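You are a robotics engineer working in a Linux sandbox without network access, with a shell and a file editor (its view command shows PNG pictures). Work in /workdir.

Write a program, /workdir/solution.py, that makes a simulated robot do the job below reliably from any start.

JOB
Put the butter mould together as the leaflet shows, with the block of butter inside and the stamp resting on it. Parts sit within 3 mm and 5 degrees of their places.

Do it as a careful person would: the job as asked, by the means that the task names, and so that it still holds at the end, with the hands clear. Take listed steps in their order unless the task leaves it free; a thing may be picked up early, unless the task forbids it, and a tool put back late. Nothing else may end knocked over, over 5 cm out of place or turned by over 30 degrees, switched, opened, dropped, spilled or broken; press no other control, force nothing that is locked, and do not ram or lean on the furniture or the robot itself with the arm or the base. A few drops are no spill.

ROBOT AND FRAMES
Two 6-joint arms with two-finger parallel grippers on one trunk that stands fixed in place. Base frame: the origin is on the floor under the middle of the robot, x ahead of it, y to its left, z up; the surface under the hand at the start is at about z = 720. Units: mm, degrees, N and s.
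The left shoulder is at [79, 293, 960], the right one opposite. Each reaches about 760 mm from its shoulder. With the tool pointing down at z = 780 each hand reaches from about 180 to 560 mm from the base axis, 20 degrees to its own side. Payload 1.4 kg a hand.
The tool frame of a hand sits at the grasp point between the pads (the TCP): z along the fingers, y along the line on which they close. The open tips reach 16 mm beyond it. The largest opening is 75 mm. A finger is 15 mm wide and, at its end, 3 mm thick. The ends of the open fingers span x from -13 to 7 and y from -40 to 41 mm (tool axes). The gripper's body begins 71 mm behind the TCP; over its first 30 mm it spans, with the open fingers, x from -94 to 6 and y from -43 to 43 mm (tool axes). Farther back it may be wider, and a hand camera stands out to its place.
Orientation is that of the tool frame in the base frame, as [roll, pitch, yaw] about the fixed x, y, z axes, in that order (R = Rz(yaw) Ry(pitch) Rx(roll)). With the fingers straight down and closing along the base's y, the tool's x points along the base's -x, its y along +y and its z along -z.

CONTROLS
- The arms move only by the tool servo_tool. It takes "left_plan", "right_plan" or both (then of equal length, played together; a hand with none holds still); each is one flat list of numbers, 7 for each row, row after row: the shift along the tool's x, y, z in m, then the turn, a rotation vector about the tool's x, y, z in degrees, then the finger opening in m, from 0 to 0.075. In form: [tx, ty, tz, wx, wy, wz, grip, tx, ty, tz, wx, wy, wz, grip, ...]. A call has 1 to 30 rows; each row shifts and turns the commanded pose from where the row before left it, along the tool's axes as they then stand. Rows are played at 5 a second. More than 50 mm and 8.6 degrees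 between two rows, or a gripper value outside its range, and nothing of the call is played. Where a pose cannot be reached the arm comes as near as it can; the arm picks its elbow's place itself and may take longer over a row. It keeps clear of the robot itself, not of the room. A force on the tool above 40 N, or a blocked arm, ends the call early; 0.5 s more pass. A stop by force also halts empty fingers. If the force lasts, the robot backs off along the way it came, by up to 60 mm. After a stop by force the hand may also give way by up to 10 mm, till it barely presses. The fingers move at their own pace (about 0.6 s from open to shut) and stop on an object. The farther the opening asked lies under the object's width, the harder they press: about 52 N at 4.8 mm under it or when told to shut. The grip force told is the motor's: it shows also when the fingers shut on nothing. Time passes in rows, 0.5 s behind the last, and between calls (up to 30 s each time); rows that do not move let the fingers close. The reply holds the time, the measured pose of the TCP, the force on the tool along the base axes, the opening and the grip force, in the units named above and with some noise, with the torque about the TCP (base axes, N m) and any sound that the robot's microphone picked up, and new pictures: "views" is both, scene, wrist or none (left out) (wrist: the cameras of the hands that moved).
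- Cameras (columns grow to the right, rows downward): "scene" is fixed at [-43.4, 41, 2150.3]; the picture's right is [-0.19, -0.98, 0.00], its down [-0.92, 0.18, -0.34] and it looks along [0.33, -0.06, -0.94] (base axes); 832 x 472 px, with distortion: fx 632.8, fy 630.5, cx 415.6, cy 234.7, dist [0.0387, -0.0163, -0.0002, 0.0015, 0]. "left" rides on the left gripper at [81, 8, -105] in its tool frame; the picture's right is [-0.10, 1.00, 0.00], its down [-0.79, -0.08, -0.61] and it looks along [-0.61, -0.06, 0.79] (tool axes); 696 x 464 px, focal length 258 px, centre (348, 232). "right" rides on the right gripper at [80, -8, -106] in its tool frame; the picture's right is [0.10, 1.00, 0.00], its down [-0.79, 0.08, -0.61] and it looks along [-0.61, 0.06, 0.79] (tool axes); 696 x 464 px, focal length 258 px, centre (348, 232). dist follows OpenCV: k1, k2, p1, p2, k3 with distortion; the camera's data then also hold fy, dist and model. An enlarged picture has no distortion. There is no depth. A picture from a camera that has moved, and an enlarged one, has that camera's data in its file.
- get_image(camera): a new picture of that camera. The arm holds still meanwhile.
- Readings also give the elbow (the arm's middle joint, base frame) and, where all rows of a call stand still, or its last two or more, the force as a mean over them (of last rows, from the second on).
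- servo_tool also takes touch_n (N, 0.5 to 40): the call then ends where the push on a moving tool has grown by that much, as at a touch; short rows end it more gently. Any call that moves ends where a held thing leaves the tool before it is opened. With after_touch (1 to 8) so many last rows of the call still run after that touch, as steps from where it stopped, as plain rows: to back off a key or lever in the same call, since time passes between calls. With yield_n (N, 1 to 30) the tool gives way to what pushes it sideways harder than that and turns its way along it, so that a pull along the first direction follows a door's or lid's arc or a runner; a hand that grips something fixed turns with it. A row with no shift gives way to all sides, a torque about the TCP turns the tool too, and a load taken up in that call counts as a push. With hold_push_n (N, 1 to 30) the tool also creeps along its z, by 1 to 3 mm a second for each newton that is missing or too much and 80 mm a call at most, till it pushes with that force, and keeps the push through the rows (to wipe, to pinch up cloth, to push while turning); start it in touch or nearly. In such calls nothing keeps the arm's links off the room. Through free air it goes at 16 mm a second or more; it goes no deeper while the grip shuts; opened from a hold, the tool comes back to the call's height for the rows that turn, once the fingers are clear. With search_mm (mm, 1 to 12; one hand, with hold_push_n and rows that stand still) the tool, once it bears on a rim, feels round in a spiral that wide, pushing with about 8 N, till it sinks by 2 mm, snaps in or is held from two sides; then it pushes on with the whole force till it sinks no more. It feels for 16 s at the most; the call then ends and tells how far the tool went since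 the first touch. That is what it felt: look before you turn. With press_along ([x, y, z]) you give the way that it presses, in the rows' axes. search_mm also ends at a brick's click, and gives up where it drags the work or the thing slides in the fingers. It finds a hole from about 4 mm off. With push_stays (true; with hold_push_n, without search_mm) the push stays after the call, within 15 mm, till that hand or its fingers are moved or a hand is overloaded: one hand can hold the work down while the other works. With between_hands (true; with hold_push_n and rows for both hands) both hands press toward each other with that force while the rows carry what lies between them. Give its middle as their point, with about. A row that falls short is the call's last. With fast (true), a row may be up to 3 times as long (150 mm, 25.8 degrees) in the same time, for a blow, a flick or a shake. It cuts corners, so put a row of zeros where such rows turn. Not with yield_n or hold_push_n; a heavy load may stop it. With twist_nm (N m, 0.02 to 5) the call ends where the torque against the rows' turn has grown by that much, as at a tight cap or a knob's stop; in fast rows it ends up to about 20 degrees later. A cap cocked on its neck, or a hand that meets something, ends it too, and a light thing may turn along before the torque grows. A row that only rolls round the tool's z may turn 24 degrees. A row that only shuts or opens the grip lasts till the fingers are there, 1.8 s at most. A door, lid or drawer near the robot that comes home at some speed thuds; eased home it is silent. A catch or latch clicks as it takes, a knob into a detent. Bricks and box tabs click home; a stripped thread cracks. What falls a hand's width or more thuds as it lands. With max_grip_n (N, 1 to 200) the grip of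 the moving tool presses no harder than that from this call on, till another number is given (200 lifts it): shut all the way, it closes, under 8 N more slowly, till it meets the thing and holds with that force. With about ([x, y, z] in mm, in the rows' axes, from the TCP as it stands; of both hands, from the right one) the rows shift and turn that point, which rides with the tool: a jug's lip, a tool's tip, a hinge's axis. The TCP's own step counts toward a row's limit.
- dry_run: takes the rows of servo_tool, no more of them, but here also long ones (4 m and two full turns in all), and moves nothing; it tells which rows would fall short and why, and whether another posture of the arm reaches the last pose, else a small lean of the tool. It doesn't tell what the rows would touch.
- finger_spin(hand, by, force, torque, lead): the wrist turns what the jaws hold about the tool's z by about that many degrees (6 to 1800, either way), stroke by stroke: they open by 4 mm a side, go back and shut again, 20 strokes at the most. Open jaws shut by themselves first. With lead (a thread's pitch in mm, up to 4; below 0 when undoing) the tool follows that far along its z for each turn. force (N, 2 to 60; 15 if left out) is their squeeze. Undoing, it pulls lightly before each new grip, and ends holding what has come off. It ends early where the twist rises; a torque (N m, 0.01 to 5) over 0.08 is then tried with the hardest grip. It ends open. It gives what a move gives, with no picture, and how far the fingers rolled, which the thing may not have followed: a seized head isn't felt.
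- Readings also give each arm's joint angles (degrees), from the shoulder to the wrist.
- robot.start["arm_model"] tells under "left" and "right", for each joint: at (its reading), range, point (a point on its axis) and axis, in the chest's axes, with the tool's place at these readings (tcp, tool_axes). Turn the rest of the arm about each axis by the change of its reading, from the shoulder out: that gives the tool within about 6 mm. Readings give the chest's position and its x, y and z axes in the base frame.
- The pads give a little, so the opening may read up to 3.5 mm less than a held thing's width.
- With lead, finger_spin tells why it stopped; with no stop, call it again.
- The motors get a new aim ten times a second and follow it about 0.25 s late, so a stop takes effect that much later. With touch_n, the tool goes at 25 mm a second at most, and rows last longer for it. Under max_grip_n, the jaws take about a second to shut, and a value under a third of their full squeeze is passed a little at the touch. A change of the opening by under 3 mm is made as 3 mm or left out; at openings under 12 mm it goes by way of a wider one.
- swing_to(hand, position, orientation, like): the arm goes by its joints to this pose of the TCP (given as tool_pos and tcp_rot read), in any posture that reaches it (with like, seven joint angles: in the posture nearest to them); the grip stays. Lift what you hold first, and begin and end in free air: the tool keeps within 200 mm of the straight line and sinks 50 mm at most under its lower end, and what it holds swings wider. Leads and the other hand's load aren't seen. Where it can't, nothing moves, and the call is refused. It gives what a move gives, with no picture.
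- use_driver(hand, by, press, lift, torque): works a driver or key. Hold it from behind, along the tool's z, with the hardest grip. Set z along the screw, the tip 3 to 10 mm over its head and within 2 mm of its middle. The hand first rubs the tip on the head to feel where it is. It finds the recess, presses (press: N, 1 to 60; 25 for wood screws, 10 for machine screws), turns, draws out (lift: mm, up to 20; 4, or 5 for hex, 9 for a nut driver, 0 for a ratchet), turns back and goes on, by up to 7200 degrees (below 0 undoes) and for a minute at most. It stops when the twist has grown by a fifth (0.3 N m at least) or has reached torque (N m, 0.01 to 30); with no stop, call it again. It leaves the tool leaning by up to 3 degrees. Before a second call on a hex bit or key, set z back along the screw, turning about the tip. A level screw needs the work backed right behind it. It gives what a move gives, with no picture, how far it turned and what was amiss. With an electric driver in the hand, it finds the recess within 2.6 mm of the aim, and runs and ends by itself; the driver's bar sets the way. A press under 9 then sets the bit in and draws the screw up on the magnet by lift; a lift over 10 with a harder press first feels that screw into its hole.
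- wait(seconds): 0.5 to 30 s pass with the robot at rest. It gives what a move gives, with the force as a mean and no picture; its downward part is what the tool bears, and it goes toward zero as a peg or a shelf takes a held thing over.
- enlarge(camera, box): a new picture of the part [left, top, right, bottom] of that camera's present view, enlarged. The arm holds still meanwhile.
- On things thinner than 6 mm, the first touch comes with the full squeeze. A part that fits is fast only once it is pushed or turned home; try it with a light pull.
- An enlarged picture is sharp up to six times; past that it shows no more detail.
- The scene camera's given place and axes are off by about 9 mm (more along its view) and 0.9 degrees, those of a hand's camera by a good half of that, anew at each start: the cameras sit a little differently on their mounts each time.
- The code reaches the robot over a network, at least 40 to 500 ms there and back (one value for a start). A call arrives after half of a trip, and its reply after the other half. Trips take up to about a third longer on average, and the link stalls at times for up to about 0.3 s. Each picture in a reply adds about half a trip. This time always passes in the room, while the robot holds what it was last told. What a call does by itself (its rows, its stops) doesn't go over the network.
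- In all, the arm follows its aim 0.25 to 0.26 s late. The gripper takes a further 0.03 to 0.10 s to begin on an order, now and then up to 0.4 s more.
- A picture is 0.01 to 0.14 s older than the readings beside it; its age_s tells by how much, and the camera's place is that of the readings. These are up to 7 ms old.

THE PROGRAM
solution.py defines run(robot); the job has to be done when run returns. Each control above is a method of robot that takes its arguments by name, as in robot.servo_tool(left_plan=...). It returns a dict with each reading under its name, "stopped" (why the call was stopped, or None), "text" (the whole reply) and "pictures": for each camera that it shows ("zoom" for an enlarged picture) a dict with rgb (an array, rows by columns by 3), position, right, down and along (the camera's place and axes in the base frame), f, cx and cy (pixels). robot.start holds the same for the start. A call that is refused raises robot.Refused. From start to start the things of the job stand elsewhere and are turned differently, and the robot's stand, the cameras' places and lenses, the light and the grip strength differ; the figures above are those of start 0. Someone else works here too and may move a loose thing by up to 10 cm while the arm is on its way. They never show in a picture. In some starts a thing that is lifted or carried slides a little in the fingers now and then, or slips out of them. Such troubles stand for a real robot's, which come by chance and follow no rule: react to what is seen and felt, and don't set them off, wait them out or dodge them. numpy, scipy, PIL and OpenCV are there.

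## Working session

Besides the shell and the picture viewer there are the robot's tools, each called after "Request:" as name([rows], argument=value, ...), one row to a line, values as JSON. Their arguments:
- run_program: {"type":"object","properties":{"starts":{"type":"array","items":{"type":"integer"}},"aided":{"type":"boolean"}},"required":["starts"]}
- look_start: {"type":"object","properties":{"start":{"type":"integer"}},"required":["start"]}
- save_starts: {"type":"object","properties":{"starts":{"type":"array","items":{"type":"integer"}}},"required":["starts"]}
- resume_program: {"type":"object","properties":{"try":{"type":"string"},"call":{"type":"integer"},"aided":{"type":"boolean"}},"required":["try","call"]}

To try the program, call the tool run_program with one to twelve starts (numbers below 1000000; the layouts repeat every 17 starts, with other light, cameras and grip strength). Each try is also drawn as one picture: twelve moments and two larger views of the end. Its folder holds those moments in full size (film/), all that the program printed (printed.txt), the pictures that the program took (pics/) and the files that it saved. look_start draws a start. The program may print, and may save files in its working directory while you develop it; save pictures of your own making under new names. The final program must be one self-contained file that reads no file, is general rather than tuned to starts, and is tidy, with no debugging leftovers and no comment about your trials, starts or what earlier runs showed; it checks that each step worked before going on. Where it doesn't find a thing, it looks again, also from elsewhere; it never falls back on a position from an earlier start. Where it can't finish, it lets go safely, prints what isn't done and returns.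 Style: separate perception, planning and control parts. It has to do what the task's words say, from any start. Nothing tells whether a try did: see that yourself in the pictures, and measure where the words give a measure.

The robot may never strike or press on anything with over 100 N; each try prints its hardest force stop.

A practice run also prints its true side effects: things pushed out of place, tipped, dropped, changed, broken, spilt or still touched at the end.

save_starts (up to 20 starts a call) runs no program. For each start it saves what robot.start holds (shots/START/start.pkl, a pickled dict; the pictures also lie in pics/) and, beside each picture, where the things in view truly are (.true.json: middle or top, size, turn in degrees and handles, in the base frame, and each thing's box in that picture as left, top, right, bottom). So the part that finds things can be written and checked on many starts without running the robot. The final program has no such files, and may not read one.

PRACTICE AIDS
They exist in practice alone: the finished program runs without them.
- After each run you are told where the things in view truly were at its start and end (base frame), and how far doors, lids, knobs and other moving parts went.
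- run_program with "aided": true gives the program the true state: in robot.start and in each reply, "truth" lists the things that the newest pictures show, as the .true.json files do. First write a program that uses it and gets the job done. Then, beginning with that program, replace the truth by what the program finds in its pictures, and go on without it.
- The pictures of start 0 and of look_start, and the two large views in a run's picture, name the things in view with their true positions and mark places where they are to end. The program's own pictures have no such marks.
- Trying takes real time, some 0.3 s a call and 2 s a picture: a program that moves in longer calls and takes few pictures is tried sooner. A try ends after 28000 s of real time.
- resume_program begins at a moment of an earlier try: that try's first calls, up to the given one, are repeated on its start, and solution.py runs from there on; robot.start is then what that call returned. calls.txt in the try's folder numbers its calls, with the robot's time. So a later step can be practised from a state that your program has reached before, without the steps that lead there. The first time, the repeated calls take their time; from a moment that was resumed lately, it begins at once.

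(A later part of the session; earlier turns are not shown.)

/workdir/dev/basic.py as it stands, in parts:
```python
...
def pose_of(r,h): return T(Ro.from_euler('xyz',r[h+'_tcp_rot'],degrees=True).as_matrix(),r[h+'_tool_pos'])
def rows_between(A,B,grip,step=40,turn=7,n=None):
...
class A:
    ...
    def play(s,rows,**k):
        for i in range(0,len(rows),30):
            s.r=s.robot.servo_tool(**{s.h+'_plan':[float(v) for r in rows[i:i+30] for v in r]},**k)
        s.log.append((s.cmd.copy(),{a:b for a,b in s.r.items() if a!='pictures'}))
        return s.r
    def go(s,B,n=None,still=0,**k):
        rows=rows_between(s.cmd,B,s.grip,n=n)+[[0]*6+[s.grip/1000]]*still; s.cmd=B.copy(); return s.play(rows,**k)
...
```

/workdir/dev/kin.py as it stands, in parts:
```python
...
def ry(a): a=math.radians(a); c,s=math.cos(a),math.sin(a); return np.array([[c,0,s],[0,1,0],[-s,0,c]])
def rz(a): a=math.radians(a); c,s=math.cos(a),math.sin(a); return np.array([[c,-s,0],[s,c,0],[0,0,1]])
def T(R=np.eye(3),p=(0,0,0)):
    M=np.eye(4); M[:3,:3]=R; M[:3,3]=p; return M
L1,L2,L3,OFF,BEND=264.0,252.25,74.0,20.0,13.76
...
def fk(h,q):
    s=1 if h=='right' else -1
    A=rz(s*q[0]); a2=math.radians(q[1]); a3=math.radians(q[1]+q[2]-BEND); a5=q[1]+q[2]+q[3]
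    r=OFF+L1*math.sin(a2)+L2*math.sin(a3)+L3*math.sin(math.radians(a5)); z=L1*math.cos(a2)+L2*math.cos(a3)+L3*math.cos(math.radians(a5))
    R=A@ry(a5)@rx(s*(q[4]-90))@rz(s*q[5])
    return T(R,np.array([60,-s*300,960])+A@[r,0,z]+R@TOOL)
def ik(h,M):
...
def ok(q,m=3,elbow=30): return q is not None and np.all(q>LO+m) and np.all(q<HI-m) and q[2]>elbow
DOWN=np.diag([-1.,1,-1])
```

Request:
run_program(starts=[5])

```text
start 5: the program ran to its end; ended at 79 s after 87 calls; force stops 0; side effects: none; picture: runs/004_start5/film.png
truly, at the start (base frame, mm): butter mould base middle [434.0, 125.0, 731.0], turned -170.0 degrees; grooved side board middle [540.0, 369.0, 763.0], turned -62.0 degrees; dark end board middle [358.0, 270.0, 758.0], turned -90.0 degrees; grooved side board middle [470.0, 331.0, 763.0], turned -62.0 degrees; dark end board middle [358.0, 330.0, 758.0], turned -90.0 degrees; mould hoop middle [562.0, -239.0, 728.0], turned 94.0 degrees; block of cold butter middle [492.0, -31.0, 743.0], turned -79.0 degrees; butter stamp middle [400.0, -344.0, 749.0], turned 103.0 degrees; short board rack middle [358.0, 300.0, 732.0], turned 0.0 degrees; butter slab middle [381.0, -191.0, 725.0], turned -85.0 degrees; long board rack middle [505.0, 350.0, 732.0], turned -62.0 degrees
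truly, at the end (base frame, mm): butter mould base middle [434.0, 125.0, 731.0], turned -170.0 degrees; grooved side board middle [540.0, 369.0, 763.0], turned -62.0 degrees; dark end board middle [358.0, 270.0, 758.0], turned -90.0 degrees; grooved side board middle [470.0, 331.0, 763.0], turned -62.0 degrees; dark end board middle [358.0, 330.0, 758.0], turned -90.0 degrees; mould hoop middle [562.0, -239.0, 728.0], turned 94.0 degrees; block of cold butter middle [492.0, -31.0, 743.0], turned -79.0 degrees; butter stamp middle [400.0, -344.0, 749.0], turned 103.0 degrees; short board rack middle [358.0, 300.0, 732.0], turned 0.0 degrees; butter slab middle [381.0, -191.0, 725.0], turned -85.0 degrees; butter mould leaflet middle [758.0, 68.0, 853.0], turned -79.0 degrees; long board rack middle [505.0, 350.0, 732.0], turned -62.0 degrees
2  0.77] F [4.3, -2.4, 0.9] None
rot0 -4 t 61.8 err [ -3.     1.6  -12.     2.06   1.47   0.46] dq [ 0.33  2.27 -1.07  1.1   1.    0.77] F [4.9, -2.9, 0.3] None
rot0 0 t 62.7 err [ 2.7  -1.    1.8  -1.73 -0.39  0.19] dq [-0.52 -0.9   1.06 -1.41 -1.25 -0.32] F [-3.0, 0.9, 0.0] None
rot1 0.5 t 63.6 err [ 1.2   0.5   5.7  -1.04 -0.71  0.1 ] dq [-0.31 -1.49  1.27 -0.93 -0.5  -0.21] F [-2.2, 2.0, -0.3] None
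rot1 1 t 64.5 err [ 1.    0.6   5.7  -0.74 -0.69  0.11] dq [-0.22 -1.31  0.96 -0.63 -0.26 -0.12] F [-4.0, 2.8, -0.8] None
rot1 2 t 65.6 err [ 0.6   1.1   6.4  -0.53 -1.12  0.21] dq [-0.12 -2.    2.04 -1.26  0.15  0.1 ] F [-4.2, 2.7, -0.3] None
rot1 4 t 66.5 err [ 4.3  -1.    5.7  -0.27 -1.88  0.33] dq [ 0.05 -1.19  0.56 -1.12  0.75  0.42] F [-3.2, 1.7, -0.6] None
rot1 2 t 67.5 err [ -4.3    2.4  -10.8    1.05   2.01   0.12] dq [-0.05  1.69 -0.22  0.79 -0.2   0.06] F [4.2, -2.6, 0.1] None
rot1 0 t 68.4 err [ -3.5    3.3  -11.3    0.69   2.6    0.12] dq [-0.39  2.24 -1.08  1.41 -0.81 -0.3 ] F [4.3, -2.8, 1.0] None
rot1 -2 t 69.3 err [ -3.7    2.9  -11.1    0.45   2.78  -0.19] dq [-0.42  2.23 -1.11  1.46 -1.13 -0.61] F [4.2, -1.9, 0.7] None
rot1 -4 t 70.4 err [ -2.8    2.6  -10.7    0.52   2.09  -0.36] dq [-0.3   1.7  -0.37  0.67 -0.74 -0.63] F [2.5, -1.5, 0.4] None
rot1 0 t 71.3 err [ 7.2  -2.6  11.1  -0.82 -3.22 -0.07] dq [ 0.17 -2.03  0.73 -1.85  1.05  0.06] F [-3.5, 2.1, 0.5] None
rot2 0.5 t 72.2 err [ 1.2   0.    6.5  -0.11 -1.2  -0.6 ] dq [ 0.17 -1.24  0.62 -0.45  0.55 -0.43] F [-4.3, 2.2, -0.6] None
rot2 1 t 73.1 err [ 1.2  -0.2   6.5  -0.11 -1.2  -1.  ] dq [ 0.22 -1.19  0.53 -0.41  0.55 -0.78] F [-2.2, 1.6, 0.4] None
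rot2 2 t 74.0 err [ 0.9  -0.5   6.6  -0.09 -1.21 -1.2 ] dq [ 0.3  -1.2   0.53 -0.39  0.57 -0.9 ] F [-2.0, 1.0, 0.3] None
rot2 4 t 74.9 err [ 0.5  -1.2   6.5  -0.14 -1.16 -1.4 ] dq [ 0.39 -1.16  0.47 -0.37  0.5  -1.02] F [-2.8, 1.3, 0.1] None
rot2 2 t 75.8 err [ 0.5  -1.3   6.5  -0.16 -1.16  0.7 ] dq [ 0.21 -1.19  0.54 -0.4   0.5   0.91] F [-2.0, 0.4, 0.4] None
rot2 0 t 76.7 err [ 0.7  -0.1   6.4  -0.11 -1.2   0.9 ] dq [ 0.08 -1.38  0.9  -0.59  0.57  0.98] F [-2.7, 1.5, -0.8] None
rot2 -2 t 77.6 err [ 1.3   0.5   6.4  -0.15 -1.2   1.  ] dq [-0.04 -1.34  0.82 -0.57  0.54  0.96] F [-2.0, 1.3, 0.7] None
rot2 -4 t 78.5 err [ 1.7   1.    6.5  -0.19 -1.19  1.  ] dq [-0.13 -1.33  0.79 -0.56  0.5   0.87] F [-2.7, 2.4, -0.4] None
rot2 0 t 79.4 err [ 1.7   0.9   6.4  -0.13 -1.2  -1.3 ] dq [ 0.1  -1.28  0.71 -0.52  0.53 -1.2 ] F [-2.4, 1.2, -0.3] None
```

```bash
cd /workdir; cat runs/*start5/printed.txt | cut -c1-260; ls runs/*start5
```

```text
every row is in reach
left hand would fall short: row 1 (row 1: joint 4 at its end (1 is at the shoulder); short by 375.0 mm and 0.0 degrees; no clear posture reaches the last pose from here)
zero t 1.2 err [ 0.   0.1  0.  -0.   0.   0.1] dq [-0.04 -0.    0.    0.   -0.    0.06] F [0.7, 0.3, 0.0] None
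time_s: 1.2
left_tool_pos: [291.0, 268.0, 999.8]
left_tcp_rot: [179.9, 0.0, 179.8]
left_contact_force: [0.7, 0.3, 0.0]
left_mean force: [0.14, 0.06, 0.14]
left_ft_torque: [0.04, -0.03, 0.01]
left_grip_width: 75.0
left_grasp_force: 0.0
left_joint angles: [6.7, 1.1, 0.0, 98.9, 79.9, 90.1, 6.5]
left_elbow: [84.9, 297.1, 1224.0]
right_tool_pos: [394.6, -412.9, 935.2]
right_tcp_rot: [-179.3, -0.4, 179.2]
right_contact_force: [0.0, -0.4, -0.8]
right_mean force: [-0.04, -0.54, -0.15]
right_ft_torque: [0.03, -0.03, 0.01]
right_grip_width: 75.0
right_grasp_force: 0.0
right_joint angles: [-16.4, 28.1, 0.0, 79.6, 72.5, 90.8, -15.6]
right_elbow: [199.2, -340.9, 1193.1]
left joints allow a turn about the tool's z of: [130.0, -120.0]
chest position: [-0.0, -0.1, 960.0]
chest axes: [[1.0, 0.0, 0.0], [0.0, 1.0, 0.0], [0.0, 0.0, 1.0]]
there t 3.3 err [ 4.3  -3.3   2.4  -1.14 -1.42  1.3 ] dq [-0.12 -0.83  0.69 -1.68 -0.18  1.17] F [-3.1, 1.2, -2.3] None
zero t 4.2 err [ 0.1  -0.8   3.5  -0.47 -0.42  0.7 ] dq [-0.05 -0.75  0.48 -0.34 -0.16  0.65] F [-3.4, 2.4, -0.2] None
zero t 5.5 err [ 0.1  -0.8   3.5  -0.47 -0.42  0.7 ] dq [-0.05 -0.75  0.48 -0.34 -0.16  0.65] F [-3.2, 1.4, -0.8] None
ax0 1 t 6.4 err [ 0.7  -1.4   5.9  -0.76 -0.72  0.7 ] dq [-0.05 -1.05  0.43 -0.39 -0.24  0.65] F [-3.0, 1.7, -1.5] None
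ax0 2 t 7.3 err [-0.5  -1.1   6.1  -0.71 -0.63  0.7 ] dq [-0.01 -1.34  0.93 -0.51 -0.25  0.69] F [-3.5, 2.0, -0.2] None
ax0 3 t 8.2 err [-0.3  -1.3   7.1  -0.76 -0.72  0.7 ] dq [ 0.   -1.38  0.78 -0.41 -0.24  0.7 ] F [-3.7, 3.4, -0.7] None
ax0 4 t 9.2 err [ 0.   -1.8   6.7  -0.76 -0.72  0.6 ] dq [ 0.04 -1.19  0.52 -0.34 -0.25  0.64] F [-4.6, 2.6, -1.2] None
ax0 6 t 10.1 err [-0.8  -2.1   6.8  -0.76 -0.72  0.6 ] dq [ 0.12 -1.41  0.9  -0.51 -0.25  0.72] F [-3.3, 2.8, -1.0] None
ax0 8 t 11.0 err [-0.6  -2.9   6.5  -0.81 -0.81  0.5 ] dq [ 0.2  -1.36  0.87 -0.63 -0.24  0.7 ] F [-3.0, 3.0, -1.1] None
ax0 12 t 11.9 err [-1.3  -4.4   5.9  -0.72 -0.86  0.4 ] dq [ 0.43 -1.32  0.96 -0.75 -0.15  0.83] F [-3.9, 2.4, -1.2] None
ax0 16 t 12.8 err [-1.1  -4.7   7.4  -0.82 -1.03  0.3 ] dq [ 0.45 -1.55  1.04 -0.8  -0.14  0.75] F [-4.4, 3.0, -1.4] None
ax0 12 t 13.7 err [-1.2  -2.4   3.2  -0.17  0.1   0.2 ] dq [ 0.22  0.24 -1.18  0.93 -0.2   0.42] F [1.5, -1.0, 0.1] None
ax0 8 t 14.6 err [-2.6   0.1  -4.9   0.61  1.26  0.1 ] dq [ 0.09  1.42 -1.29  1.27 -0.16  0.19] F [3.7, -1.9, 1.0] None
ax0 4 t 15.5 err [ -3.6    2.   -13.9    1.21   2.3    0.  ] dq [-0.04  2.57 -1.14  1.16 -0.21 -0.05] F [4.8, -3.1, 0.0] None
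ax0 0 t 16.4 err [ -1.8    2.8  -11.6    1.01   1.96   0.  ] dq [-0.23  2.3  -1.21  1.11 -0.19 -0.23] F [4.3, -2.9, 1.3] None
ax0 -4 t 17.3 err [ -0.9    4.3  -11.1    1.02   1.95  -0.1 ] dq [-0.43  2.24 -1.19  1.14 -0.19 -0.53] F [3.4, -2.5, 0.4] None
ax0 -8 t 18.2 err [ -0.8    4.   -11.3    1.02   1.95  -0.3 ] dq [-0.39  2.3  -1.22  1.11 -0.2  -0.69] F [3.6, -2.0, -0.2] None
ax0 -12 t 19.1 err [ -0.7    4.1  -11.     0.97   1.87  -0.3 ] dq [-0.41  2.13 -0.97  0.93 -0.2  -0.71] F [3.2, -3.1, 0.2] None
ax0 -8 t 20.0 err [ -4.2    3.9  -11.     0.92   1.78  -0.2 ] dq [-0.17  1.06  0.96 -0.02 -0.2  -0.37] F [-0.2, 0.6, -0.9] None
ax0 -4 t 20.9 err [-0.6   0.   -3.5  -0.12  0.19 -0.2 ] dq [-0.01 -0.03  0.87 -0.75 -0.2  -0.21] F [-1.3, 0.6, -1.3] None
ax0 0 t 21.8 err [-0.3  -1.7   3.1  -0.57 -0.59 -0.  ] dq [ 0.13 -0.99  0.98 -0.8  -0.16  0.13] F [-3.9, 1.5, -0.8] None
ax1 1 t 22.7 err [-1.1  -1.6   3.5  -0.47 -0.42 -0.  ] dq [ 0.17 -0.94  0.83 -0.5  -0.17  0.17] F [-3.1, 2.5, -1.2] None
ax1 2 t 23.6 err [-1.   -2.5   3.5  -0.47 -0.42 -0.  ] dq [ 0.25 -0.73  0.45 -0.32 -0.17  0.25] F [-2.0, 1.1, 0.1] None
ax1 3 t 24.5 err [-0.9  -3.5   3.5  -0.47 -0.42 -0.  ] dq [ 0.35 -0.5   0.03 -0.13 -0.17  0.35] F [0.2, -0.1, 0.1] None
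ax1 4 t 25.4 err [-0.9  -4.4   3.5  -0.47 -0.42 -0.  ] dq [ 0.44 -0.33 -0.29  0.01 -0.17  0.44] F [-0.7, 0.3, 0.4] None
ax1 6 t 26.3 err [-0.2  -5.7   3.6  -0.52 -0.51  0.1 ] dq [ 0.52 -0.02 -0.89  0.21 -0.17  0.62] F [1.8, -0.9, 0.2] None
ax1 8 t 27.2 err [-0.8  -4.2   1.5  -0.22  0.01  0.3 ] dq [ 0.38  0.39 -1.06  0.57 -0.2   0.68] F [2.5, -1.0, 1.1] None
ax1 12 t 28.1 err [-3.7  -2.8  -4.    0.46  1.    0.3 ] dq [ 0.44  1.03 -0.77  0.83 -0.14  0.74] F [2.9, -1.7, 0.1] None
ax1 16 t 29.0 err [-4.   -2.3  -7.7   0.76  1.52  0.3 ] dq [ 0.41  1.73 -1.08  1.05 -0.15  0.71] F [2.5, -1.6, -0.3] None
ax1 12 t 29.9 err [-4.5   0.7  -7.8   0.76  1.52  0.2 ] dq [ 0.14  1.07  0.14  0.48 -0.15  0.34] F [-0.1, 0.4, -1.5] None
ax1 8 t 30.8 err [-2.8   2.2  -5.3   0.38  1.05  0.  ] dq [-0.13  0.4   0.68  0.01 -0.23 -0.13] F [-1.5, 0.5, -1.1] None
ax1 4 t 31.7 err [ 0.2   3.1  -1.8  -0.07  0.27 -0.1 ] dq [-0.39 -0.24  0.88 -0.45 -0.21 -0.49] F [-2.3, 1.5, -1.3] None
ax1 0 t 32.6 err [ 1.3   1.7   3.9  -0.52 -0.5  -0.4 ] dq [-0.28 -1.    0.84 -0.54 -0.18 -0.68] F [-3.5, 2.2, -0.5] None
ax1 -4 t 33.5 err [ 2.4   2.    6.9  -0.81 -0.8  -0.3 ] dq [-0.41 -1.34  0.72 -0.49 -0.25 -0.71] F [-4.1, 2.9, -0.7] None
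ax1 -8 t 34.4 err [ 2.    2.    6.7  -0.81 -0.8  -0.3 ] dq [-0.38 -1.5   1.08 -0.69 -0.25 -0.68] F [-3.8, 1.9, -1.0] None
ax1 -12 t 35.3 err [ 1.7   1.5   6.1  -0.81 -0.8  -0.4 ] dq [-0.3  -1.54  1.31 -0.88 -0.24 -0.7 ] F [-3.0, 2.1, -0.7] None
ax1 -8 t 36.2 err [ 1.5  -2.    6.2  -0.76 -0.71 -0.3 ] dq [ 0.04 -0.63 -0.4   0.02 -0.24 -0.26] F [-1.0, 0.3, -1.3] None
ax1 -4 t 37.1 err [ 0.5  -2.6   3.9  -0.37 -0.25 -0.1 ] dq [ 0.17  0.11 -1.16  0.64 -0.18  0.07] F [1.6, -1.1, 0.9] None
ax1 0 t 38.0 err [-2.5  -4.1  -0.7   0.13  0.62 -0.1 ] dq [ 0.5   0.98 -1.55  1.16 -0.23  0.4 ] F [2.8, -1.5, -0.2] None
ax2 1 t 38.9 err [-2.1  -3.9  -1.7   0.08  0.53  0.  ] dq [ 0.44  0.9  -1.19  0.78 -0.23  0.44] F [1.7, -0.6, 1.1] None
ax2 2 t 39.8 err [-2.1  -3.9  -2.7   0.08  0.53  0.  ] dq [ 0.44  0.89 -0.95  0.54 -0.23  0.44] F [1.3, -0.7, -0.7] None
ax2 3 t 40.7 err [-2.1  -3.8  -3.6   0.08  0.53  0.  ] dq [ 0.43  0.86 -0.69  0.31 -0.23  0.43] F [1.4, -0.6, 0.4] None
ax2 4 t 41.6 err [-2.2  -3.8  -4.6   0.13  0.62  0.  ] dq [ 0.44  0.98 -0.66  0.27 -0.23  0.44] F [1.0, -0.2, 0.3] None
ax2 6 t 42.5 err [-2.3  -3.7  -6.5   0.13  0.62  0.  ] dq [ 0.43  0.9  -0.08 -0.23 -0.23  0.43] F [0.0, 0.3, 0.2] None
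ax2 8 t 43.4 err [-2.9  -3.1  -8.4   0.23  0.79  0.  ] dq [ 0.41  0.87  0.45 -0.53 -0.24  0.41] F [-0.6, 1.0, -0.8] None
ax2 12 t 44.3 err [-3.7  -2.7  -9.6   0.41  0.92  0.  ] dq [ 0.45  0.8   0.89 -0.7  -0.15  0.45] F [-1.8, 1.0, -1.4] None
ax2 16 t 45.2 err [ -3.9   -2.7  -10.     0.41   0.92   0.  ] dq [ 0.47  0.67  1.22 -0.9  -0.16  0.47] F [-0.5, 2.2, -0.1] None
ax2 12 t 46.1 err [-4.   -2.6  -6.1   0.46  1.    0.  ] dq [ 0.46  0.9  -0.08  0.27 -0.16  0.46] F [0.2, -0.5, -0.2] None
ax2 8 t 47.0 err [-3.4  -3.   -2.4   0.28  0.88  0.  ] dq [ 0.43  0.93 -1.02  0.97 -0.25  0.43] F [2.0, -1.6, 1.2] None
ax2 4 t 47.9 err [-2.9  -3.2  -0.8   0.23  0.79  0.  ] dq [ 0.42  1.   -1.52  1.31 -0.24  0.42] F [2.8, -2.1, 0.8] None
ax2 0 t 48.8 err [-3.   -2.9  -1.4   0.23  0.79  0.  ] dq [ 0.4   0.88 -1.17  1.07 -0.24  0.4 ] F [3.2, -2.2, 1.7] None
ax2 -4 t 49.7 err [-3.   -2.8  -1.5   0.23  0.79  0.  ] dq [ 0.39  0.85 -1.09  1.03 -0.24  0.39] F [1.5, -1.7, 0.3] None
ax2 -8 t 50.6 err [-3.2  -2.7  -1.6   0.23  0.79  0.  ] dq [ 0.39  0.77 -0.91  0.93 -0.24  0.39] F [0.6, -2.1, -0.3] None
ax2 -12 t 51.5 err [-3.6  -2.8  -1.9   0.28  0.88  0.  ] dq [ 0.42  0.82 -0.91  0.99 -0.25  0.42] F [2.2, -1.8, -0.2] None
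ax2 -8 t 52.4 err [-3.1  -3.1  -6.    0.23  0.79  0.  ] dq [ 0.42  0.91 -0.17  0.05 -0.24  0.42] F [1.4, -0.7, 0.1] None
ax2 -4 t 53.3 err [-4.   -2.1  -9.7   0.46  1.    0.  ] dq [ 0.41  0.91  0.72 -0.54 -0.16  0.41] F [-1.8, 1.3, -1.3] None
ax2 0 t 54.2 err [ -4.1   -2.2  -10.     0.46   1.     0.  ] dq [ 0.43  0.86  0.88 -0.65 -0.16  0.43] F [-1.7, 0.4, -1.1] None
rot0 0.5 t 55.1 err [-3.3  -2.7  -6.4  -0.14  0.83  0.  ] dq [ 0.29  0.46  0.71 -0.56 -0.57  0.28] F [-1.8, 1.4, -1.1] None
rot0 1 t 56.0 err [-2.1  -3.1  -1.8  -0.56  0.56  0.  ] dq [ 0.18  0.21  0.05 -0.1  -0.78  0.17] F [-1.4, 1.0, -0.2] None
rot0 2 t 56.9 err [-1.8  -1.8  -0.2  -0.96  0.21 -0.1 ] dq [-0.01 -0.79  1.45 -1.01 -0.91 -0.12] F [-3.3, 1.6, -0.9] None
rot0 4 t 57.9 err [ 2.1  -0.9   6.5  -1.62 -0.68 -0.24] dq [-0.35 -1.49  1.   -1.01 -0.96 -0.62] F [-3.7, 1.5, -0.6] None
rot0 2 t 58.9 err [ 0.4   1.2   3.1   0.54 -0.2  -0.13] dq [ 0.06  0.15 -0.94  0.93  0.56 -0.06] F [1.5, -2.0, -0.6] None
rot0 0 t 60.0 err [ -3.2    0.8  -10.5    1.82   1.15  -0.02] dq [ 0.43  1.87 -0.72  0.8   0.89  0.43] F [3.4, -2.0, -0.9] None
rot0 -2 t 60.9 err [ -3.6    1.6  -12.4    2.22   1.61   0.38] dq [ 0.38  2.47 -1.29  1.36  1.02  0.77] F [4.3, -2.4, 0.9] None
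rot0 -4 t 61.8 err [ -3.     1.6  -12.     2.06   1.47   0.46] dq [ 0.33  2.27 -1.07  1.1   1.    0.77] F [4.9, -2.9, 0.3] None
rot0 0 t 62.7 err [ 2.7  -1.    1.8  -1.73 -0.39  0.19] dq [-0.52 -0.9   1.06 -1.41 -1.25 -0.32] F [-3.0, 0.9, 0.0] None
rot1 0.5 t 63.6 err [ 1.2   0.5   5.7  -1.04 -0.71  0.1 ] dq [-0.31 -1.49  1.27 -0.93 -0.5  -0.21] F [-2.2, 2.0, -0.3] None
rot1 1 t 64.5 err [ 1.    0.6   5.7  -0.74 -0.69  0.11] dq [-0.22 -1.31  0.96 -0.63 -0.26 -0.12] F [-4.0, 2.8, -0.8] None
rot1 2 t 65.6 err [ 0.6   1.1   6.4  -0.53 -1.12  0.21] dq [-0.12 -2.    2.04 -1.26  0.15  0.1 ] F [-4.2, 2.7, -0.3] None
rot1 4 t 66.5 err [ 4.3  -1.    5.7  -0.27 -1.88  0.33] dq [ 0.05 -1.19  0.56 -1.12  0.75  0.42] F [-3.2, 1.7, -0.6] None
rot1 2 t 67.5 err [ -4.3    2.4  -10.8    1.05   2.01   0.12] dq [-0.05  1.69 -0.22  0.79 -0.2   0.06] F [4.2, -2.6, 0.1] None
rot1 0 t 68.4 err [ -3.5    3.3  -11.3    0.69   2.6    0.12] dq [-0.39  2.24 -1.08  1.41 -0.81 -0.3 ] F [4.3, -2.8, 1.0] None
rot1 -2 t 69.3 err [ -3.7    2.9  -11.1    0.45   2.78  -0.19] dq [-0.42  2.23 -1.11  1.46 -1.13 -0.61] F [4.2, -1.9, 0.7] None
rot1 -4 t 70.4 err [ -2.8    2.6  -10.7    0.52   2.09  -0.36] dq [-0.3   1.7  -0.37  0.67 -0.74 -0.63] F [2.5, -1.5, 0.4] None
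rot1 0 t 71.3 err [ 7.2  -2.6  11.1  -0.82 -3.22 -0.07] dq [ 0.17 -2.03  0.73 -1.85  1.05  0.06] F [-3.5, 2.1, 0.5] None
rot2 0.5 t 72.2 err [ 1.2   0.    6.5  -0.11 -1.2  -0.6 ] dq [ 0.17 -1.24  0.62 -0.45  0.55 -0.43] F [-4.3, 2.2, -0.6] None
rot2 1 t 73.1 err [ 1.2  -0.2   6.5  -0.11 -1.2  -1.  ] dq [ 0.22 -1.19  0.53 -0.41  0.55 -0.78] F [-2.2, 1.6, 0.4] None
rot2 2 t 74.0 err [ 0.9  -0.5   6.6  -0.09 -1.21 -1.2 ] dq [ 0.3  -1.2   0.53 -0.39  0.57 -0.9 ] F [-2.0, 1.0, 0.3] None
rot2 4 t 74.9 err [ 0.5  -1.2   6.5  -0.14 -1.16 -1.4 ] dq [ 0.39 -1.16  0.47 -0.37  0.5  -1.02] F [-2.8, 1.3, 0.1] None
rot2 2 t 75.8 err [ 0.5  -1.3   6.5  -0.16 -1.16  0.7 ] dq [ 0.21 -1.19  0.54 -0.4   0.5   0.91] F [-2.0, 0.4, 0.4] None
rot2 0 t 76.7 err [ 0.7  -0.1   6.4  -0.11 -1.2   0.9 ] dq [ 0.08 -1.38  0.9  -0.59  0.57  0.98] F [-2.7, 1.5, -0.8] None
rot2 -2 t 77.6 err [ 1.3   0.5   6.4  -0.15 -1.2   1.  ] dq [-0.04 -1.34  0.82 -0.57  0.54  0.96] F [-2.0, 1.3, 0.7] None
rot2 -4 t 78.5 err [ 1.7   1.    6.5  -0.19 -1.19  1.  ] dq [-0.13 -1.33  0.79 -0.56  0.5   0.87] F [-2.7, 2.4, -0.4] None
rot2 0 t 79.4 err [ 1.7   0.9   6.4  -0.13 -1.2  -1.3 ] dq [ 0.1  -1.28  0.71 -0.52  0.53 -1.2 ] F [-2.4, 1.2, -0.3] None
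calls.txt
film
film.png
log.pkl
pics
printed.txt
solution.py
```

```bash
cd /workdir && cat >> dev/basic.py <<'E'
def qread(r,h):
    from scipy.optimize import least_squares
    P=pose_of(r,h); q0=np.delete(r[h+'_joint angles'],2); s=1 if h=='right' else -1
    def res(q):
        M=fk(h,q); a=math.radians(q[1]); e=np.array([60,-s*300,960])+rz(s*q[0])@[OFF+L1*math.sin(a),0,L1*math.cos(a)]
        return np.r_[(M[:3,3]-P[:3,3])/0.07,Ro.from_matrix(M[:3,:3]@P[:3,:3].T).as_rotvec(degrees=True)/0.03,(q-q0)/0.03,(e-r[h+'_elbow'])/0.07]
    return least_squares(res,q0).x
def goq(a,qs,**k):
    rows=[]
    for q in qs:
        B=fk(a.h,q); rows+=rows_between(a.cmd,B,a.grip); a.cmd=B
    return a.play(rows,**k)
E
cat dev/kin.py dev/basic.py - > solution.py <<'E'
def run(robot):
    a=A(robot,'left')
    P=T(rz(-30)@DOWN,(430,60,880))
    a.go(P,still=3); q0=ik('left',P)
    out={}
    def dither():
        goq(a,[q0+s*np.array([1,3,2.5,2.5,2,2])*f for f in (1,.7,.45) for s in (1,1,-1,-1)]+[q0]*3)
    for j,(st,n) in enumerate([(0.04,30),(0.1,35),(0.08,35),(0.08,35),(0.08,30),(0.1,25)]):
        dither(); base=qread(a.r,'left'); print('after dither',base-q0)
        L=[]
        for i in range(1,n+1):
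            q=q0.copy(); q[j]+=st*i; goq(a,[q]); L.append(qread(a.r,'left')-base)
        L=np.array(L); print('J',j+1,'step',st,L[:,j]); print('  others max',np.abs(L).max(0))
    for j,amps in [(0,np.arange(.3,1.3,.1)),(1,np.arange(1.4,4,.25)),(2,np.arange(.8,2.8,.2)),(3,np.arange(.8,2.8,.2)),(4,np.arange(.8,2.8,.2))]:
        dither(); cur=qread(a.r,'left'); L=[]
        for amp in amps:
            q=cur.copy(); q[j]+=amp; goq(a,[q,cur]); new=qread(a.r,'left'); L.append((new-cur)[j]); cur=new
        print('pulse J',j+1,amps,np.array(L))
    pickle.dump(a.log,open('log.pkl','wb'))
E
```

```text
(no output)
```

Request:
run_program(starts=[5])

```text
start 5: the program ran to its end; ended at 290 s after 253 calls; force stops 0; side effects: none; picture: runs/005_start5/film.png
truly, at the start (base frame, mm): butter mould base middle [434.0, 125.0, 731.0], turned -170.0 degrees; grooved side board middle [540.0, 369.0, 763.0], turned -62.0 degrees; dark end board middle [358.0, 270.0, 758.0], turned -90.0 degrees; grooved side board middle [470.0, 331.0, 763.0], turned -62.0 degrees; dark end board middle [358.0, 330.0, 758.0], turned -90.0 degrees; mould hoop middle [562.0, -239.0, 728.0], turned 94.0 degrees; block of cold butter middle [492.0, -31.0, 743.0], turned -79.0 degrees; butter stamp middle [400.0, -344.0, 749.0], turned 103.0 degrees; short board rack middle [358.0, 300.0, 732.0], turned 0.0 degrees; butter slab middle [381.0, -191.0, 725.0], turned -85.0 degrees; long board rack middle [505.0, 350.0, 732.0], turned -62.0 degrees
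truly, at the end (base frame, mm): butter mould base middle [434.0, 125.0, 731.0], turned -170.0 degrees; grooved side board middle [540.0, 369.0, 763.0], turned -62.0 degrees; dark end board middle [358.0, 270.0, 758.0], turned -90.0 degrees; grooved side board middle [470.0, 331.0, 763.0], turned -62.0 degrees; dark end board middle [358.0, 330.0, 758.0], turned -90.0 degrees; mould hoop middle [562.0, -239.0, 728.0], turned 94.0 degrees; block of cold butter middle [492.0, -31.0, 743.0], turned -79.0 degrees; butter stamp middle [400.0, -344.0, 749.0], turned 103.0 degrees; butter slab middle [381.0, -191.0, 725.0], turned -85.0 degrees; short board rack middle [358.0, 300.0, 732.0], turned 0.0 degrees; butter mould leaflet middle [758.0, 68.0, 853.0], turned -79.0 degrees; long board rack middle [505.0, 350.0, 732.0], turned -62.0 degrees
after dither [ 0.04  0.28 -0.47 -0.02 -0.11 -0.18]
J 1 step 0.04 [0.   0.   0.   0.04 0.04 0.04 0.12 0.12 0.12 0.12 0.12 0.12 0.12 0.12 0.13 0.12 0.12 0.12 0.2  0.2  0.34 0.35 0.35 0.46 0.46 0.46 0.55 0.56 0.56 0.6 ]
  others max [0.6  0.14 0.22 0.13 0.05 0.07]
after dither [-0.04  0.34 -0.84  0.25 -0.1  -0.32]
J 2 step 0.1 [ 0.02 -0.01 -0.04 -0.01  0.01  0.01  0.02  0.03  0.04  0.02  0.02  0.02  0.4   0.33  0.33  0.37  0.37  0.36  0.36  0.34  0.34  1.35  1.37  1.35  1.36  1.35  1.35  1.7   1.7   1.69  2.05  2.05  2.06
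  2.36  2.43]
  others max [0.1  2.43 0.3  0.24 0.15 0.09]
after dither [-0.11  0.92 -0.98  0.35 -0.16 -0.02]
J 3 step 0.08 [ 0.   -0.    0.    0.08  0.08  0.07 -0.   -0.01 -0.01  0.05  0.06  0.06  0.05  0.07  0.07  0.07  0.34  0.35  0.65  0.64  0.66  0.66  0.66  0.73  0.66  0.69  0.7   0.75  0.76  1.25  1.24  1.29  1.29
  1.25  1.26]
  others max [0.06 0.07 1.29 0.49 0.07 0.08]
after dither [-0.05  1.47 -2.88  1.12 -0.27 -0.23]
J 4 step 0.08 [ 0.   -0.07 -0.03 -0.01 -0.01 -0.01 -0.    0.23  0.23  0.23  0.4   0.42  0.42  0.36  0.36  0.53  0.77  0.89  1.39  1.46  1.46  1.37  1.37  2.27  2.35  2.2   2.2   2.12  2.12  2.66  2.66  2.66  2.66
  2.5   3.19]
  others max [0.09 0.19 0.56 3.19 0.04 0.04]
after dither [-0.06  1.87 -3.68  1.79 -0.42 -0.28]
J 5 step 0.08 [0.01 0.01 0.01 0.07 0.07 0.08 0.08 0.08 0.1  0.1  0.28 0.28 0.28 0.28 0.29 0.32 0.5  0.5  0.53 0.71 0.75 0.75 0.82 1.   1.04 1.3  1.31 1.31 1.41 1.49]
  others max [0.07 0.04 0.09 0.08 1.49 0.05]
after dither [ 0.13  1.77 -3.88  1.89 -0.4   0.01]
J 6 step 0.1 [0.01 0.01 0.01 0.07 0.07 0.07 0.07 0.07 0.43 0.48 0.48 0.48 0.48 0.83 0.83 0.83 0.83 1.16 1.17 1.17 1.47 1.57 1.57 1.57 1.96]
  others max [0.05 0.02 0.08 0.07 0.08 1.96]
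pulse J 1 [0.3 0.4 0.5 0.6 0.7 0.8 0.9 1.  1.1 1.2] [ 0.12  0.02 -0.04 -0.    0.06  0.36  0.32  0.31  0.35  0.56]
pulse J 2 [1.4  1.65 1.9  2.15 2.4  2.65 2.9  3.15 3.4  3.65 3.9 ] [-0.    0.3   0.27  0.26  0.67  0.38  0.74  0.75  0.92  1.4   1.22]
pulse J 3 [0.8 1.  1.2 1.4 1.6 1.8 2.  2.2 2.4 2.6] [ 0.05 -0.37  0.08 -0.22 -0.13 -0.09  0.13 -0.08  0.06  0.39]
pulse J 4 [0.8 1.  1.2 1.4 1.6 1.8 2.  2.2 2.4 2.6] [0.08 0.36 0.56 0.26 0.26 0.74 0.64 0.8  0.96 0.64]
pulse J 5 [0.8 1.  1.2 1.4 1.6 1.8 2.  2.2 2.4 2.6] [ 0.04 -0.04  0.07 -0.05  0.03 -0.01 -0.02  0.2   0.03  0.31]
```

```bash
cd /workdir; cat runs/005*/printed.txt | cut -c1-260
```

```text
after dither [ 0.04  0.28 -0.47 -0.02 -0.11 -0.18]
J 1 step 0.04 [0.   0.   0.   0.04 0.04 0.04 0.12 0.12 0.12 0.12 0.12 0.12 0.12 0.12 0.13 0.12 0.12 0.12 0.2  0.2  0.34 0.35 0.35 0.46 0.46 0.46 0.55 0.56 0.56 0.6 ]
  others max [0.6  0.14 0.22 0.13 0.05 0.07]
after dither [-0.04  0.34 -0.84  0.25 -0.1  -0.32]
J 2 step 0.1 [ 0.02 -0.01 -0.04 -0.01  0.01  0.01  0.02  0.03  0.04  0.02  0.02  0.02  0.4   0.33  0.33  0.37  0.37  0.36  0.36  0.34  0.34  1.35  1.37  1.35  1.36  1.35  1.35  1.7   1.7   1.69  2.05  2.05  2.06
  2.36  2.43]
  others max [0.1  2.43 0.3  0.24 0.15 0.09]
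after dither [-0.11  0.92 -0.98  0.35 -0.16 -0.02]
J 3 step 0.08 [ 0.   -0.    0.    0.08  0.08  0.07 -0.   -0.01 -0.01  0.05  0.06  0.06  0.05  0.07  0.07  0.07  0.34  0.35  0.65  0.64  0.66  0.66  0.66  0.73  0.66  0.69  0.7   0.75  0.76  1.25  1.24  1.29  1.29
  1.25  1.26]
  others max [0.06 0.07 1.29 0.49 0.07 0.08]
after dither [-0.05  1.47 -2.88  1.12 -0.27 -0.23]
J 4 step 0.08 [ 0.   -0.07 -0.03 -0.01 -0.01 -0.01 -0.    0.23  0.23  0.23  0.4   0.42  0.42  0.36  0.36  0.53  0.77  0.89  1.39  1.46  1.46  1.37  1.37  2.27  2.35  2.2   2.2   2.12  2.12  2.66  2.66  2.66  2.66
  2.5   3.19]
  others max [0.09 0.19 0.56 3.19 0.04 0.04]
after dither [-0.06  1.87 -3.68  1.79 -0.42 -0.28]
J 5 step 0.08 [0.01 0.01 0.01 0.07 0.07 0.08 0.08 0.08 0.1  0.1  0.28 0.28 0.28 0.28 0.29 0.32 0.5  0.5  0.53 0.71 0.75 0.75 0.82 1.   1.04 1.3  1.31 1.31 1.41 1.49]
  others max [0.07 0.04 0.09 0.08 1.49 0.05]
after dither [ 0.13  1.77 -3.88  1.89 -0.4   0.01]
J 6 step 0.1 [0.01 0.01 0.01 0.07 0.07 0.07 0.07 0.07 0.43 0.48 0.48 0.48 0.48 0.83 0.83 0.83 0.83 1.16 1.17 1.17 1.47 1.57 1.57 1.57 1.96]
  others max [0.05 0.02 0.08 0.07 0.08 1.96]
pulse J 1 [0.3 0.4 0.5 0.6 0.7 0.8 0.9 1.  1.1 1.2] [ 0.12  0.02 -0.04 -0.    0.06  0.36  0.32  0.31  0.35  0.56]
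pulse J 2 [1.4  1.65 1.9  2.15 2.4  2.65 2.9  3.15 3.4  3.65 3.9 ] [-0.    0.3   0.27  0.26  0.67  0.38  0.74  0.75  0.92  1.4   1.22]
pulse J 3 [0.8 1.  1.2 1.4 1.6 1.8 2.  2.2 2.4 2.6] [ 0.05 -0.37  0.08 -0.22 -0.13 -0.09  0.13 -0.08  0.06  0.39]
pulse J 4 [0.8 1.  1.2 1.4 1.6 1.8 2.  2.2 2.4 2.6] [0.08 0.36 0.56 0.26 0.26 0.74 0.64 0.8  0.96 0.64]
pulse J 5 [0.8 1.  1.2 1.4 1.6 1.8 2.  2.2 2.4 2.6] [ 0.04 -0.04  0.07 -0.05  0.03 -0.01 -0.02  0.2   0.03  0.31]
```

```bash
cd /workdir/dev && cat kin.py basic.py > kb.py && python3 - <<'E'
from kb import *
L=pickle.load(open('../runs/005_start5/log.pkl','rb'))
def jac(h,q):
    J=np.zeros((6,6));M=fk(h,q)
    for j in range(6):
        d=q.copy();d[j]+=1e-3;N=fk(h,d)
        J[:3,j]=(N[:3,3]-M[:3,3])/math.radians(1e-3)/1000;J[3:,j]=Ro.from_matrix(N[:3,:3]@M[:3,:3].T).as_rotvec()/math.radians(1e-3)
    return J
for i,(c,r) in enumerate(L):
    if 60<i<142 and i%2==0 or r['stopped']:
        q=qread(r,'left');P=pose_of(r,'left')
        tau=jac('left',q).T@np.r_[r['left_contact_force'],r['left_ft_torque']]
        print(i,r['time_s'],'dq',(q-ik('left',c))[1:4],'tau',tau[1:4],'dp',P[:3,3]-c[:3,3],r['stopped'])
print(set(k for c,r in L for k in r))
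E
```

```text
62 68.0 dq [-0.97 -0.66  0.27] tau [-0.12  0.18  0.33] dp [ 3.01 -1.37  9.62] None
64 69.8 dq [-0.81 -0.81  0.46] tau [0.52 0.91 0.77] dp [ 2.91 -0.87  9.18] None
66 71.6 dq [-0.7  -0.77  0.48] tau [0.81 1.6  1.45] dp [ 2.22 -1.16  8.23] None
68 77.6 dq [ 0.92 -0.98  0.35] tau [0.48 0.53 0.31] dp [ 1.4 -0.2 -2.9] None
70 79.4 dq [ 0.92 -1.14  0.46] tau [0.75 0.75 0.38] dp [ 1.56 -0.36 -2.22] None
72 81.2 dq [ 0.89 -1.22  0.38] tau [0.53 0.54 0.3 ] dp [ 2.01 -1.01 -1.74] None
74 83.0 dq [ 0.89 -1.39  0.35] tau [-0.26 -0.34 -0.24] dp [ 2.77 -1.27 -1.16] None
76 84.8 dq [ 0.91 -1.63  0.78] tau [0.65 1.02 0.81] dp [ 2.03 -0.83 -0.09] None
78 86.7 dq [ 0.87 -1.73  0.68] tau [ 0.21 -0.01 -0.16] dp [ 2.59 -1.59  0.48] None
80 88.5 dq [ 0.87 -1.89  0.69] tau [-0.03 -0.34 -0.4 ] dp [ 3.26 -1.65  1.06] None
82 90.3 dq [ 0.87 -2.03  0.68] tau [-0.48 -0.67 -0.5 ] dp [ 3.82 -1.92  1.53] None
84 92.1 dq [ 0.87 -2.19  0.68] tau [-0.04 -0.19 -0.22] dp [ 4.39 -2.28  2.09] None
86 94.0 dq [ 0.88 -2.08  0.66] tau [-0.38 -0.39 -0.21] dp [ 4.25 -1.94  1.66] None
88 95.9 dq [ 0.88 -1.94  0.75] tau [-0.08  0.03  0.08] dp [ 3.12 -2.01  1.22] None
90 97.7 dq [ 0.87 -2.08  0.68] tau [-0.3  -0.37 -0.24] dp [ 3.99 -2.17  1.69] None
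92 99.5 dq [ 0.85 -2.18  0.62] tau [-0.6  -0.75 -0.5 ] dp [ 4.56 -2.54  2.25] None
94 101.3 dq [ 0.9  -2.37  0.8 ] tau [0.25 0.37 0.27] dp [ 4.73 -2.31  2.6 ] None
96 103.1 dq [ 0.86 -2.47  0.7 ] tau [-0.6  -0.7  -0.45] dp [ 5.51 -2.78  3.16] None
98 105.0 dq [ 0.87 -2.13  0.68] tau [-0.34 -0.24 -0.06] dp [ 4.28 -2.24  1.91] None
100 106.9 dq [ 0.85 -2.25  0.66] tau [-0.61 -0.5  -0.19] dp [ 4.76 -2.71  2.47] None
102 108.8 dq [ 0.88 -2.46  0.84] tau [0.22 0.37 0.26] dp [ 4.93 -2.69  3.02] None
104 114.8 dq [ 1.47 -2.88  1.12] tau [-0.43 -0.4  -0.2 ] dp [ 4.1 -2.8  0.3] None
106 116.6 dq [ 1.44 -2.7   0.89] tau [-0.66 -0.83 -0.58] dp [ 4.36 -2.86 -0.22] None
108 118.4 dq [ 1.44 -2.72  0.79] tau [ 0.04 -0.29 -0.44] dp [ 4.83 -3.12 -0.25] None
110 120.2 dq [ 1.44 -2.72  0.63] tau [-0.1  -0.32 -0.36] dp [ 5.39 -3.49 -0.38] None
112 122.0 dq [ 1.44 -2.33  0.71] tau [ 0.18 -0.08 -0.26] dp [ 3.66 -2.75 -1.71] None
114 123.8 dq [ 1.44 -2.33  0.55] tau [0.1  0.22 0.2 ] dp [ 4.22 -3.11 -1.84] None
116 125.6 dq [ 1.44 -2.35  0.58] tau [0.31 0.21 0.03] dp [ 4.18 -3.17 -1.67] None
118 127.4 dq [ 1.41 -2.32  0.36] tau [-0.74 -0.67 -0.3 ] dp [ 4.85 -3.53 -1.8 ] None
120 129.3 dq [ 1.44 -2.32  0.37] tau [-0.26 -0.29 -0.17] dp [ 4.71 -3.59 -2.04] None
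122 131.1 dq [ 1.47 -2.37  0.57] tau [0.23 0.35 0.26] dp [ 4.27 -3.05 -1.98] None
124 132.9 dq [ 1.47 -2.4   0.98] tau [0.2  0.42 0.38] dp [ 2.93 -2.42 -1.52] None
126 134.7 dq [ 1.44 -2.35  0.73] tau [ 0.08 -0.18 -0.29] dp [ 3.69 -2.78 -1.66] None
128 136.5 dq [ 1.65 -2.95  1.47] tau [0.84 1.11 0.8 ] dp [ 2.95 -1.94 -0.21] None
130 138.3 dq [ 1.5  -2.73  1.24] tau [0.42 0.48 0.3 ] dp [ 3.01 -2.5  -0.25] None
132 140.1 dq [ 1.48 -2.68  1.  ] tau [ 0.13 -0.09 -0.22] dp [ 3.87 -2.76 -0.4 ] None
134 141.9 dq [ 1.61 -2.89  1.38] tau [0.37 0.68 0.58] dp [ 2.93 -2.31 -0.25] None
136 143.7 dq [ 1.61 -2.89  1.22] tau [0.24 0.46 0.41] dp [ 3.49 -2.67 -0.4 ] None
138 145.5 dq [ 1.47 -2.7   0.9 ] tau [-0.04  0.09  0.15] dp [ 4.25 -2.93 -0.56] None
140 151.5 dq [ 1.87 -3.68  1.79] tau [-0.26 -0.4  -0.32] dp [ 3.7 -3.1  1. ] None
{'right_tool_pos', 'left_joint angles', 'right_elbow', 'left_mean force', 'left_elbow', 'right_mean force', 'left hand out of reach, approached as far as the arm can', 'chest position', 'left_grasp_force', 'right_contact_force', 'time_s', 'text', "left joints allow a turn about the tool's z of", 'stopped', 'left_ft_torque', 'left_tcp_rot', 'left_tool_pos', 'right_joint angles', 'left_grip_width', 'chest axes', 'right_grasp_force', 'right_ft_torque', 'right_grip_width', 'left_contact_force', 'right_tcp_rot'}
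```

```bash
cd /workdir/dev && python3 - <<'E'
from kb import *
L=pickle.load(open('../runs/005_start5/log.pkl','rb'))
print(ik('left',L[0][0]))
for i,(c,r) in enumerate(L):
    for l in r['text'].split('\n'):
        if 'reach' in l: print(i,l)
print(L[68][1]['text'])
for i in list(range(0,4))+list(range(30,35))+list(range(64,70)):
    c,r=L[i]; P=pose_of(r,'left'); print(i,r['time_s'],qread(r,'left')-ik('left',c),P[:3,3]-c[:3,3])
E
```

```text
[32.7  53.69 49.17 77.14 90.    2.7 ]
202 left hand out of reach, approached as far as the arm can: row 1 (row 1: joint 4 at its end (1 is at the shoulder); short by 8.0 mm and 1.0 degrees)
time_s: 77.6
left_tool_pos: [431.4, 59.8, 877.1]
left_tcp_rot: [-179.8, -0.3, 150.1]
left_contact_force: [-1.5, 0.7, -0.9]
left_mean force: [-1.75, 1.0, -0.61]
left_ft_torque: [-0.01, -0.04, 0.01]
left_grip_width: 75.0
left_grasp_force: 0.0
left_joint angles: [32.6, 54.6, 0.0, 48.2, 77.5, 89.8, 2.7]
left_elbow: [258.1, 173.0, 1112.9]
right_tool_pos: [394.6, -412.9, 935.2]
right_tcp_rot: [-179.3, -0.4, 179.2]
right_contact_force: [-0.1, -0.4, -0.4]
right_mean force: [-0.01, -0.09, 0.34]
right_ft_torque: [0.02, 0.03, 0.02]
right_grip_width: 75.0
right_grasp_force: 0.0
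right_joint angles: [-16.4, 28.1, 0.0, 79.6, 72.5, 90.8, -15.6]
right_elbow: [199.2, -340.9, 1193.1]
left joints allow a turn about the tool's z of: [120.0, -120.0]
chest position: [-0.0, -0.1, 960.0]
chest axes: [[1.0, 0.0, 0.0], [0.0, 1.0, 0.0], [0.0, 0.0, 1.0]]
0 2.7 [-0.01 -1.24  1.67 -1.03 -0.21  0.79] [-1.3 -0.4  2.2]
1 8.0 [ 0.04  0.28 -0.47 -0.02 -0.11 -0.18] [ 1.1 -1.3 -0.3]
2 9.0 [-0.    0.28 -0.47 -0.02 -0.11 -0.18] [ 1.27 -1.04 -0.3 ]
3 9.9 [-0.04  0.28 -0.47 -0.02 -0.11 -0.18] [ 1.44 -0.78 -0.3 ]
30 34.4 [-0.56  0.16 -0.26 -0.15 -0.16 -0.15] [ 3.43  2.44 -0.4 ]
31 35.2 [-0.56  0.15 -0.25 -0.12 -0.16 -0.13] [ 3.31  2.5  -0.3 ]
32 40.6 [-0.04  0.34 -0.84  0.25 -0.1  -0.32] [ 1.7 -0.8  0.8]
33 41.5 [-0.01  0.26 -0.87  0.27 -0.12 -0.3 ] [ 1.62 -1.18  1.53]
34 42.4 [-0.04  0.13 -0.82  0.21 -0.09 -0.32] [ 2.04 -0.95  2.27]
64 69.8 [-0.1  -0.81 -0.81  0.46 -0.14 -0.32] [ 2.91 -0.87  9.18]
65 70.7 [-0.11 -0.9  -0.78  0.4  -0.13 -0.32] [ 3.16 -0.97  9.7 ]
66 71.6 [-0.11 -0.7  -0.77  0.48 -0.24 -0.34] [ 2.22 -1.16  8.23]
67 72.5 [-0.1  -0.73 -0.69  0.42 -0.21 -0.39] [ 2.27 -1.16  7.95]
68 77.6 [-0.11  0.92 -0.98  0.35 -0.16 -0.02] [ 1.4 -0.2 -2.9]
69 78.5 [-0.11  0.92 -1.06  0.35 -0.16 -0.02] [ 1.68 -0.38 -2.61]
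```

```bash
cd /workdir && cat >> dev/basic.py <<'E'
def project(p,X):
    R=np.array([p['right'],p['down'],p['along']]); c=(np.atleast_2d(X)-p['position'])@R.T
    return c[:,:2]/c[:,2:]*p['f']+[p['cx'],p['cy']]
def corners(t,m=0):
    s=np.array(t['size'])/2+m
    return np.array([rz(t['yaw'])@(s*[a,b,c])+t['centre'] for a in(-1,1) for b in(-1,1) for c in(-1,1)])
E
cat dev/kin.py dev/basic.py - > solution.py <<'E'
def run(robot):
    arms={h:A(robot,h) for h in ('left','right')}
    tr={}
    def upd(r):
        t=r.get('truth') or []
        for x in (t['things'] if isinstance(t,dict) else t): tr[(x['name'],tuple(x['centre']))]=x
    upd(robot.start); print(type(robot.start['truth']))
    shots=[]
    def get(n): return [t for k,t in sorted(tr.items()) if k[0]==n]
    def shot(h,t,tag,m=15):
        a=arms[h]; r=robot.get_image(camera=h); p=r['pictures'][h]
        uv=project(p,corners(t,m)); lo=np.maximum(uv.min(0),0); hi=np.minimum(uv.max(0),[696,464])
        z=robot.enlarge(camera=h,box=[int(v) for v in (*lo,*hi)])
        shots.append(dict(tag=tag,h=h,thing=t,full=p,zoom=z['pictures']['zoom'],r={k:v for k,v in a.r.items() if k!='pictures'}))
    def view(h,t,yaw,pitch,back,height,tag):
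        P=T(rz(yaw)@DOWN@ry(pitch),t['centre']); P[:3,3]+=rz(yaw)@[-back,0,0]; P[2,3]=height
        if not ok(ik(h,P),elbow=20): print('skip',tag,yaw,pitch); return
        up=arms[h].cmd.copy(); up[2,3]=max(up[2,3],890); arms[h].go(up); Q=P.copy(); Q[2,3]=max(height,890); 
        if ok(ik(h,Q),elbow=16): arms[h].go(Q)
        arms[h].go(P,still=2); shot(h,t,tag)
    base=get('butter mould base')[0]
    for yaw,back,ht in [(-30,0,850),(10,-20,830),(-90,0,830),(60,0,830)]: view('left',base,yaw,0,back,ht,'base')
    for yaw,back,ht in [(28,40,850),(28,-20,850),(-62,0,850),(100,0,850),(0,60,830)]: view('left',get('long board rack')[0],yaw,0,back,ht,'long')
    for yaw,back,ht in [(0,0,830),(70,0,830),(-70,20,830)]: view('left',get('short board rack')[0],yaw,0,back,ht,'short')
    for n in ['mould hoop','butter stamp','block of cold butter']:
        for yaw,back,ht in [(0,70,830),(50,50,820),(-60,0,820)]: view('right',get(n)[0],yaw,0,back,ht,n)
    # each gripper as the other sees it
    L=T(DOWN,(380,130,900)); arms['left'].go(L)
    for yaw,pos,pitch in [(90,(380,-90,930),-35),(90,(340,-90,1000),-35),(50,(260,-40,930),-35)]:
        P=T(rz(yaw)@DOWN@ry(pitch),pos); print(ik('right',P))
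        if ok(ik('right',P)):
            arms['right'].go(P,still=2); shot('right',dict(centre=[380,130,980],size=[220,120,200],yaw=0),'gripper')
    for g in (75,50,25,12,0):
        arms['left'].grip=g; arms['left'].go(L,still=4); r=robot.get_image(camera='left'); r2=robot.get_image(camera='right')
        shots.append(dict(tag=f'fingers{g}',h='left',full=r['pictures']['left'],zoom=r2['pictures']['right'],r={k:v for k,v in arms['left'].r.items() if k!='pictures'}))
    pickle.dump(shots,open('shots.pkl','wb'))
E
```

```text
(no output)
```

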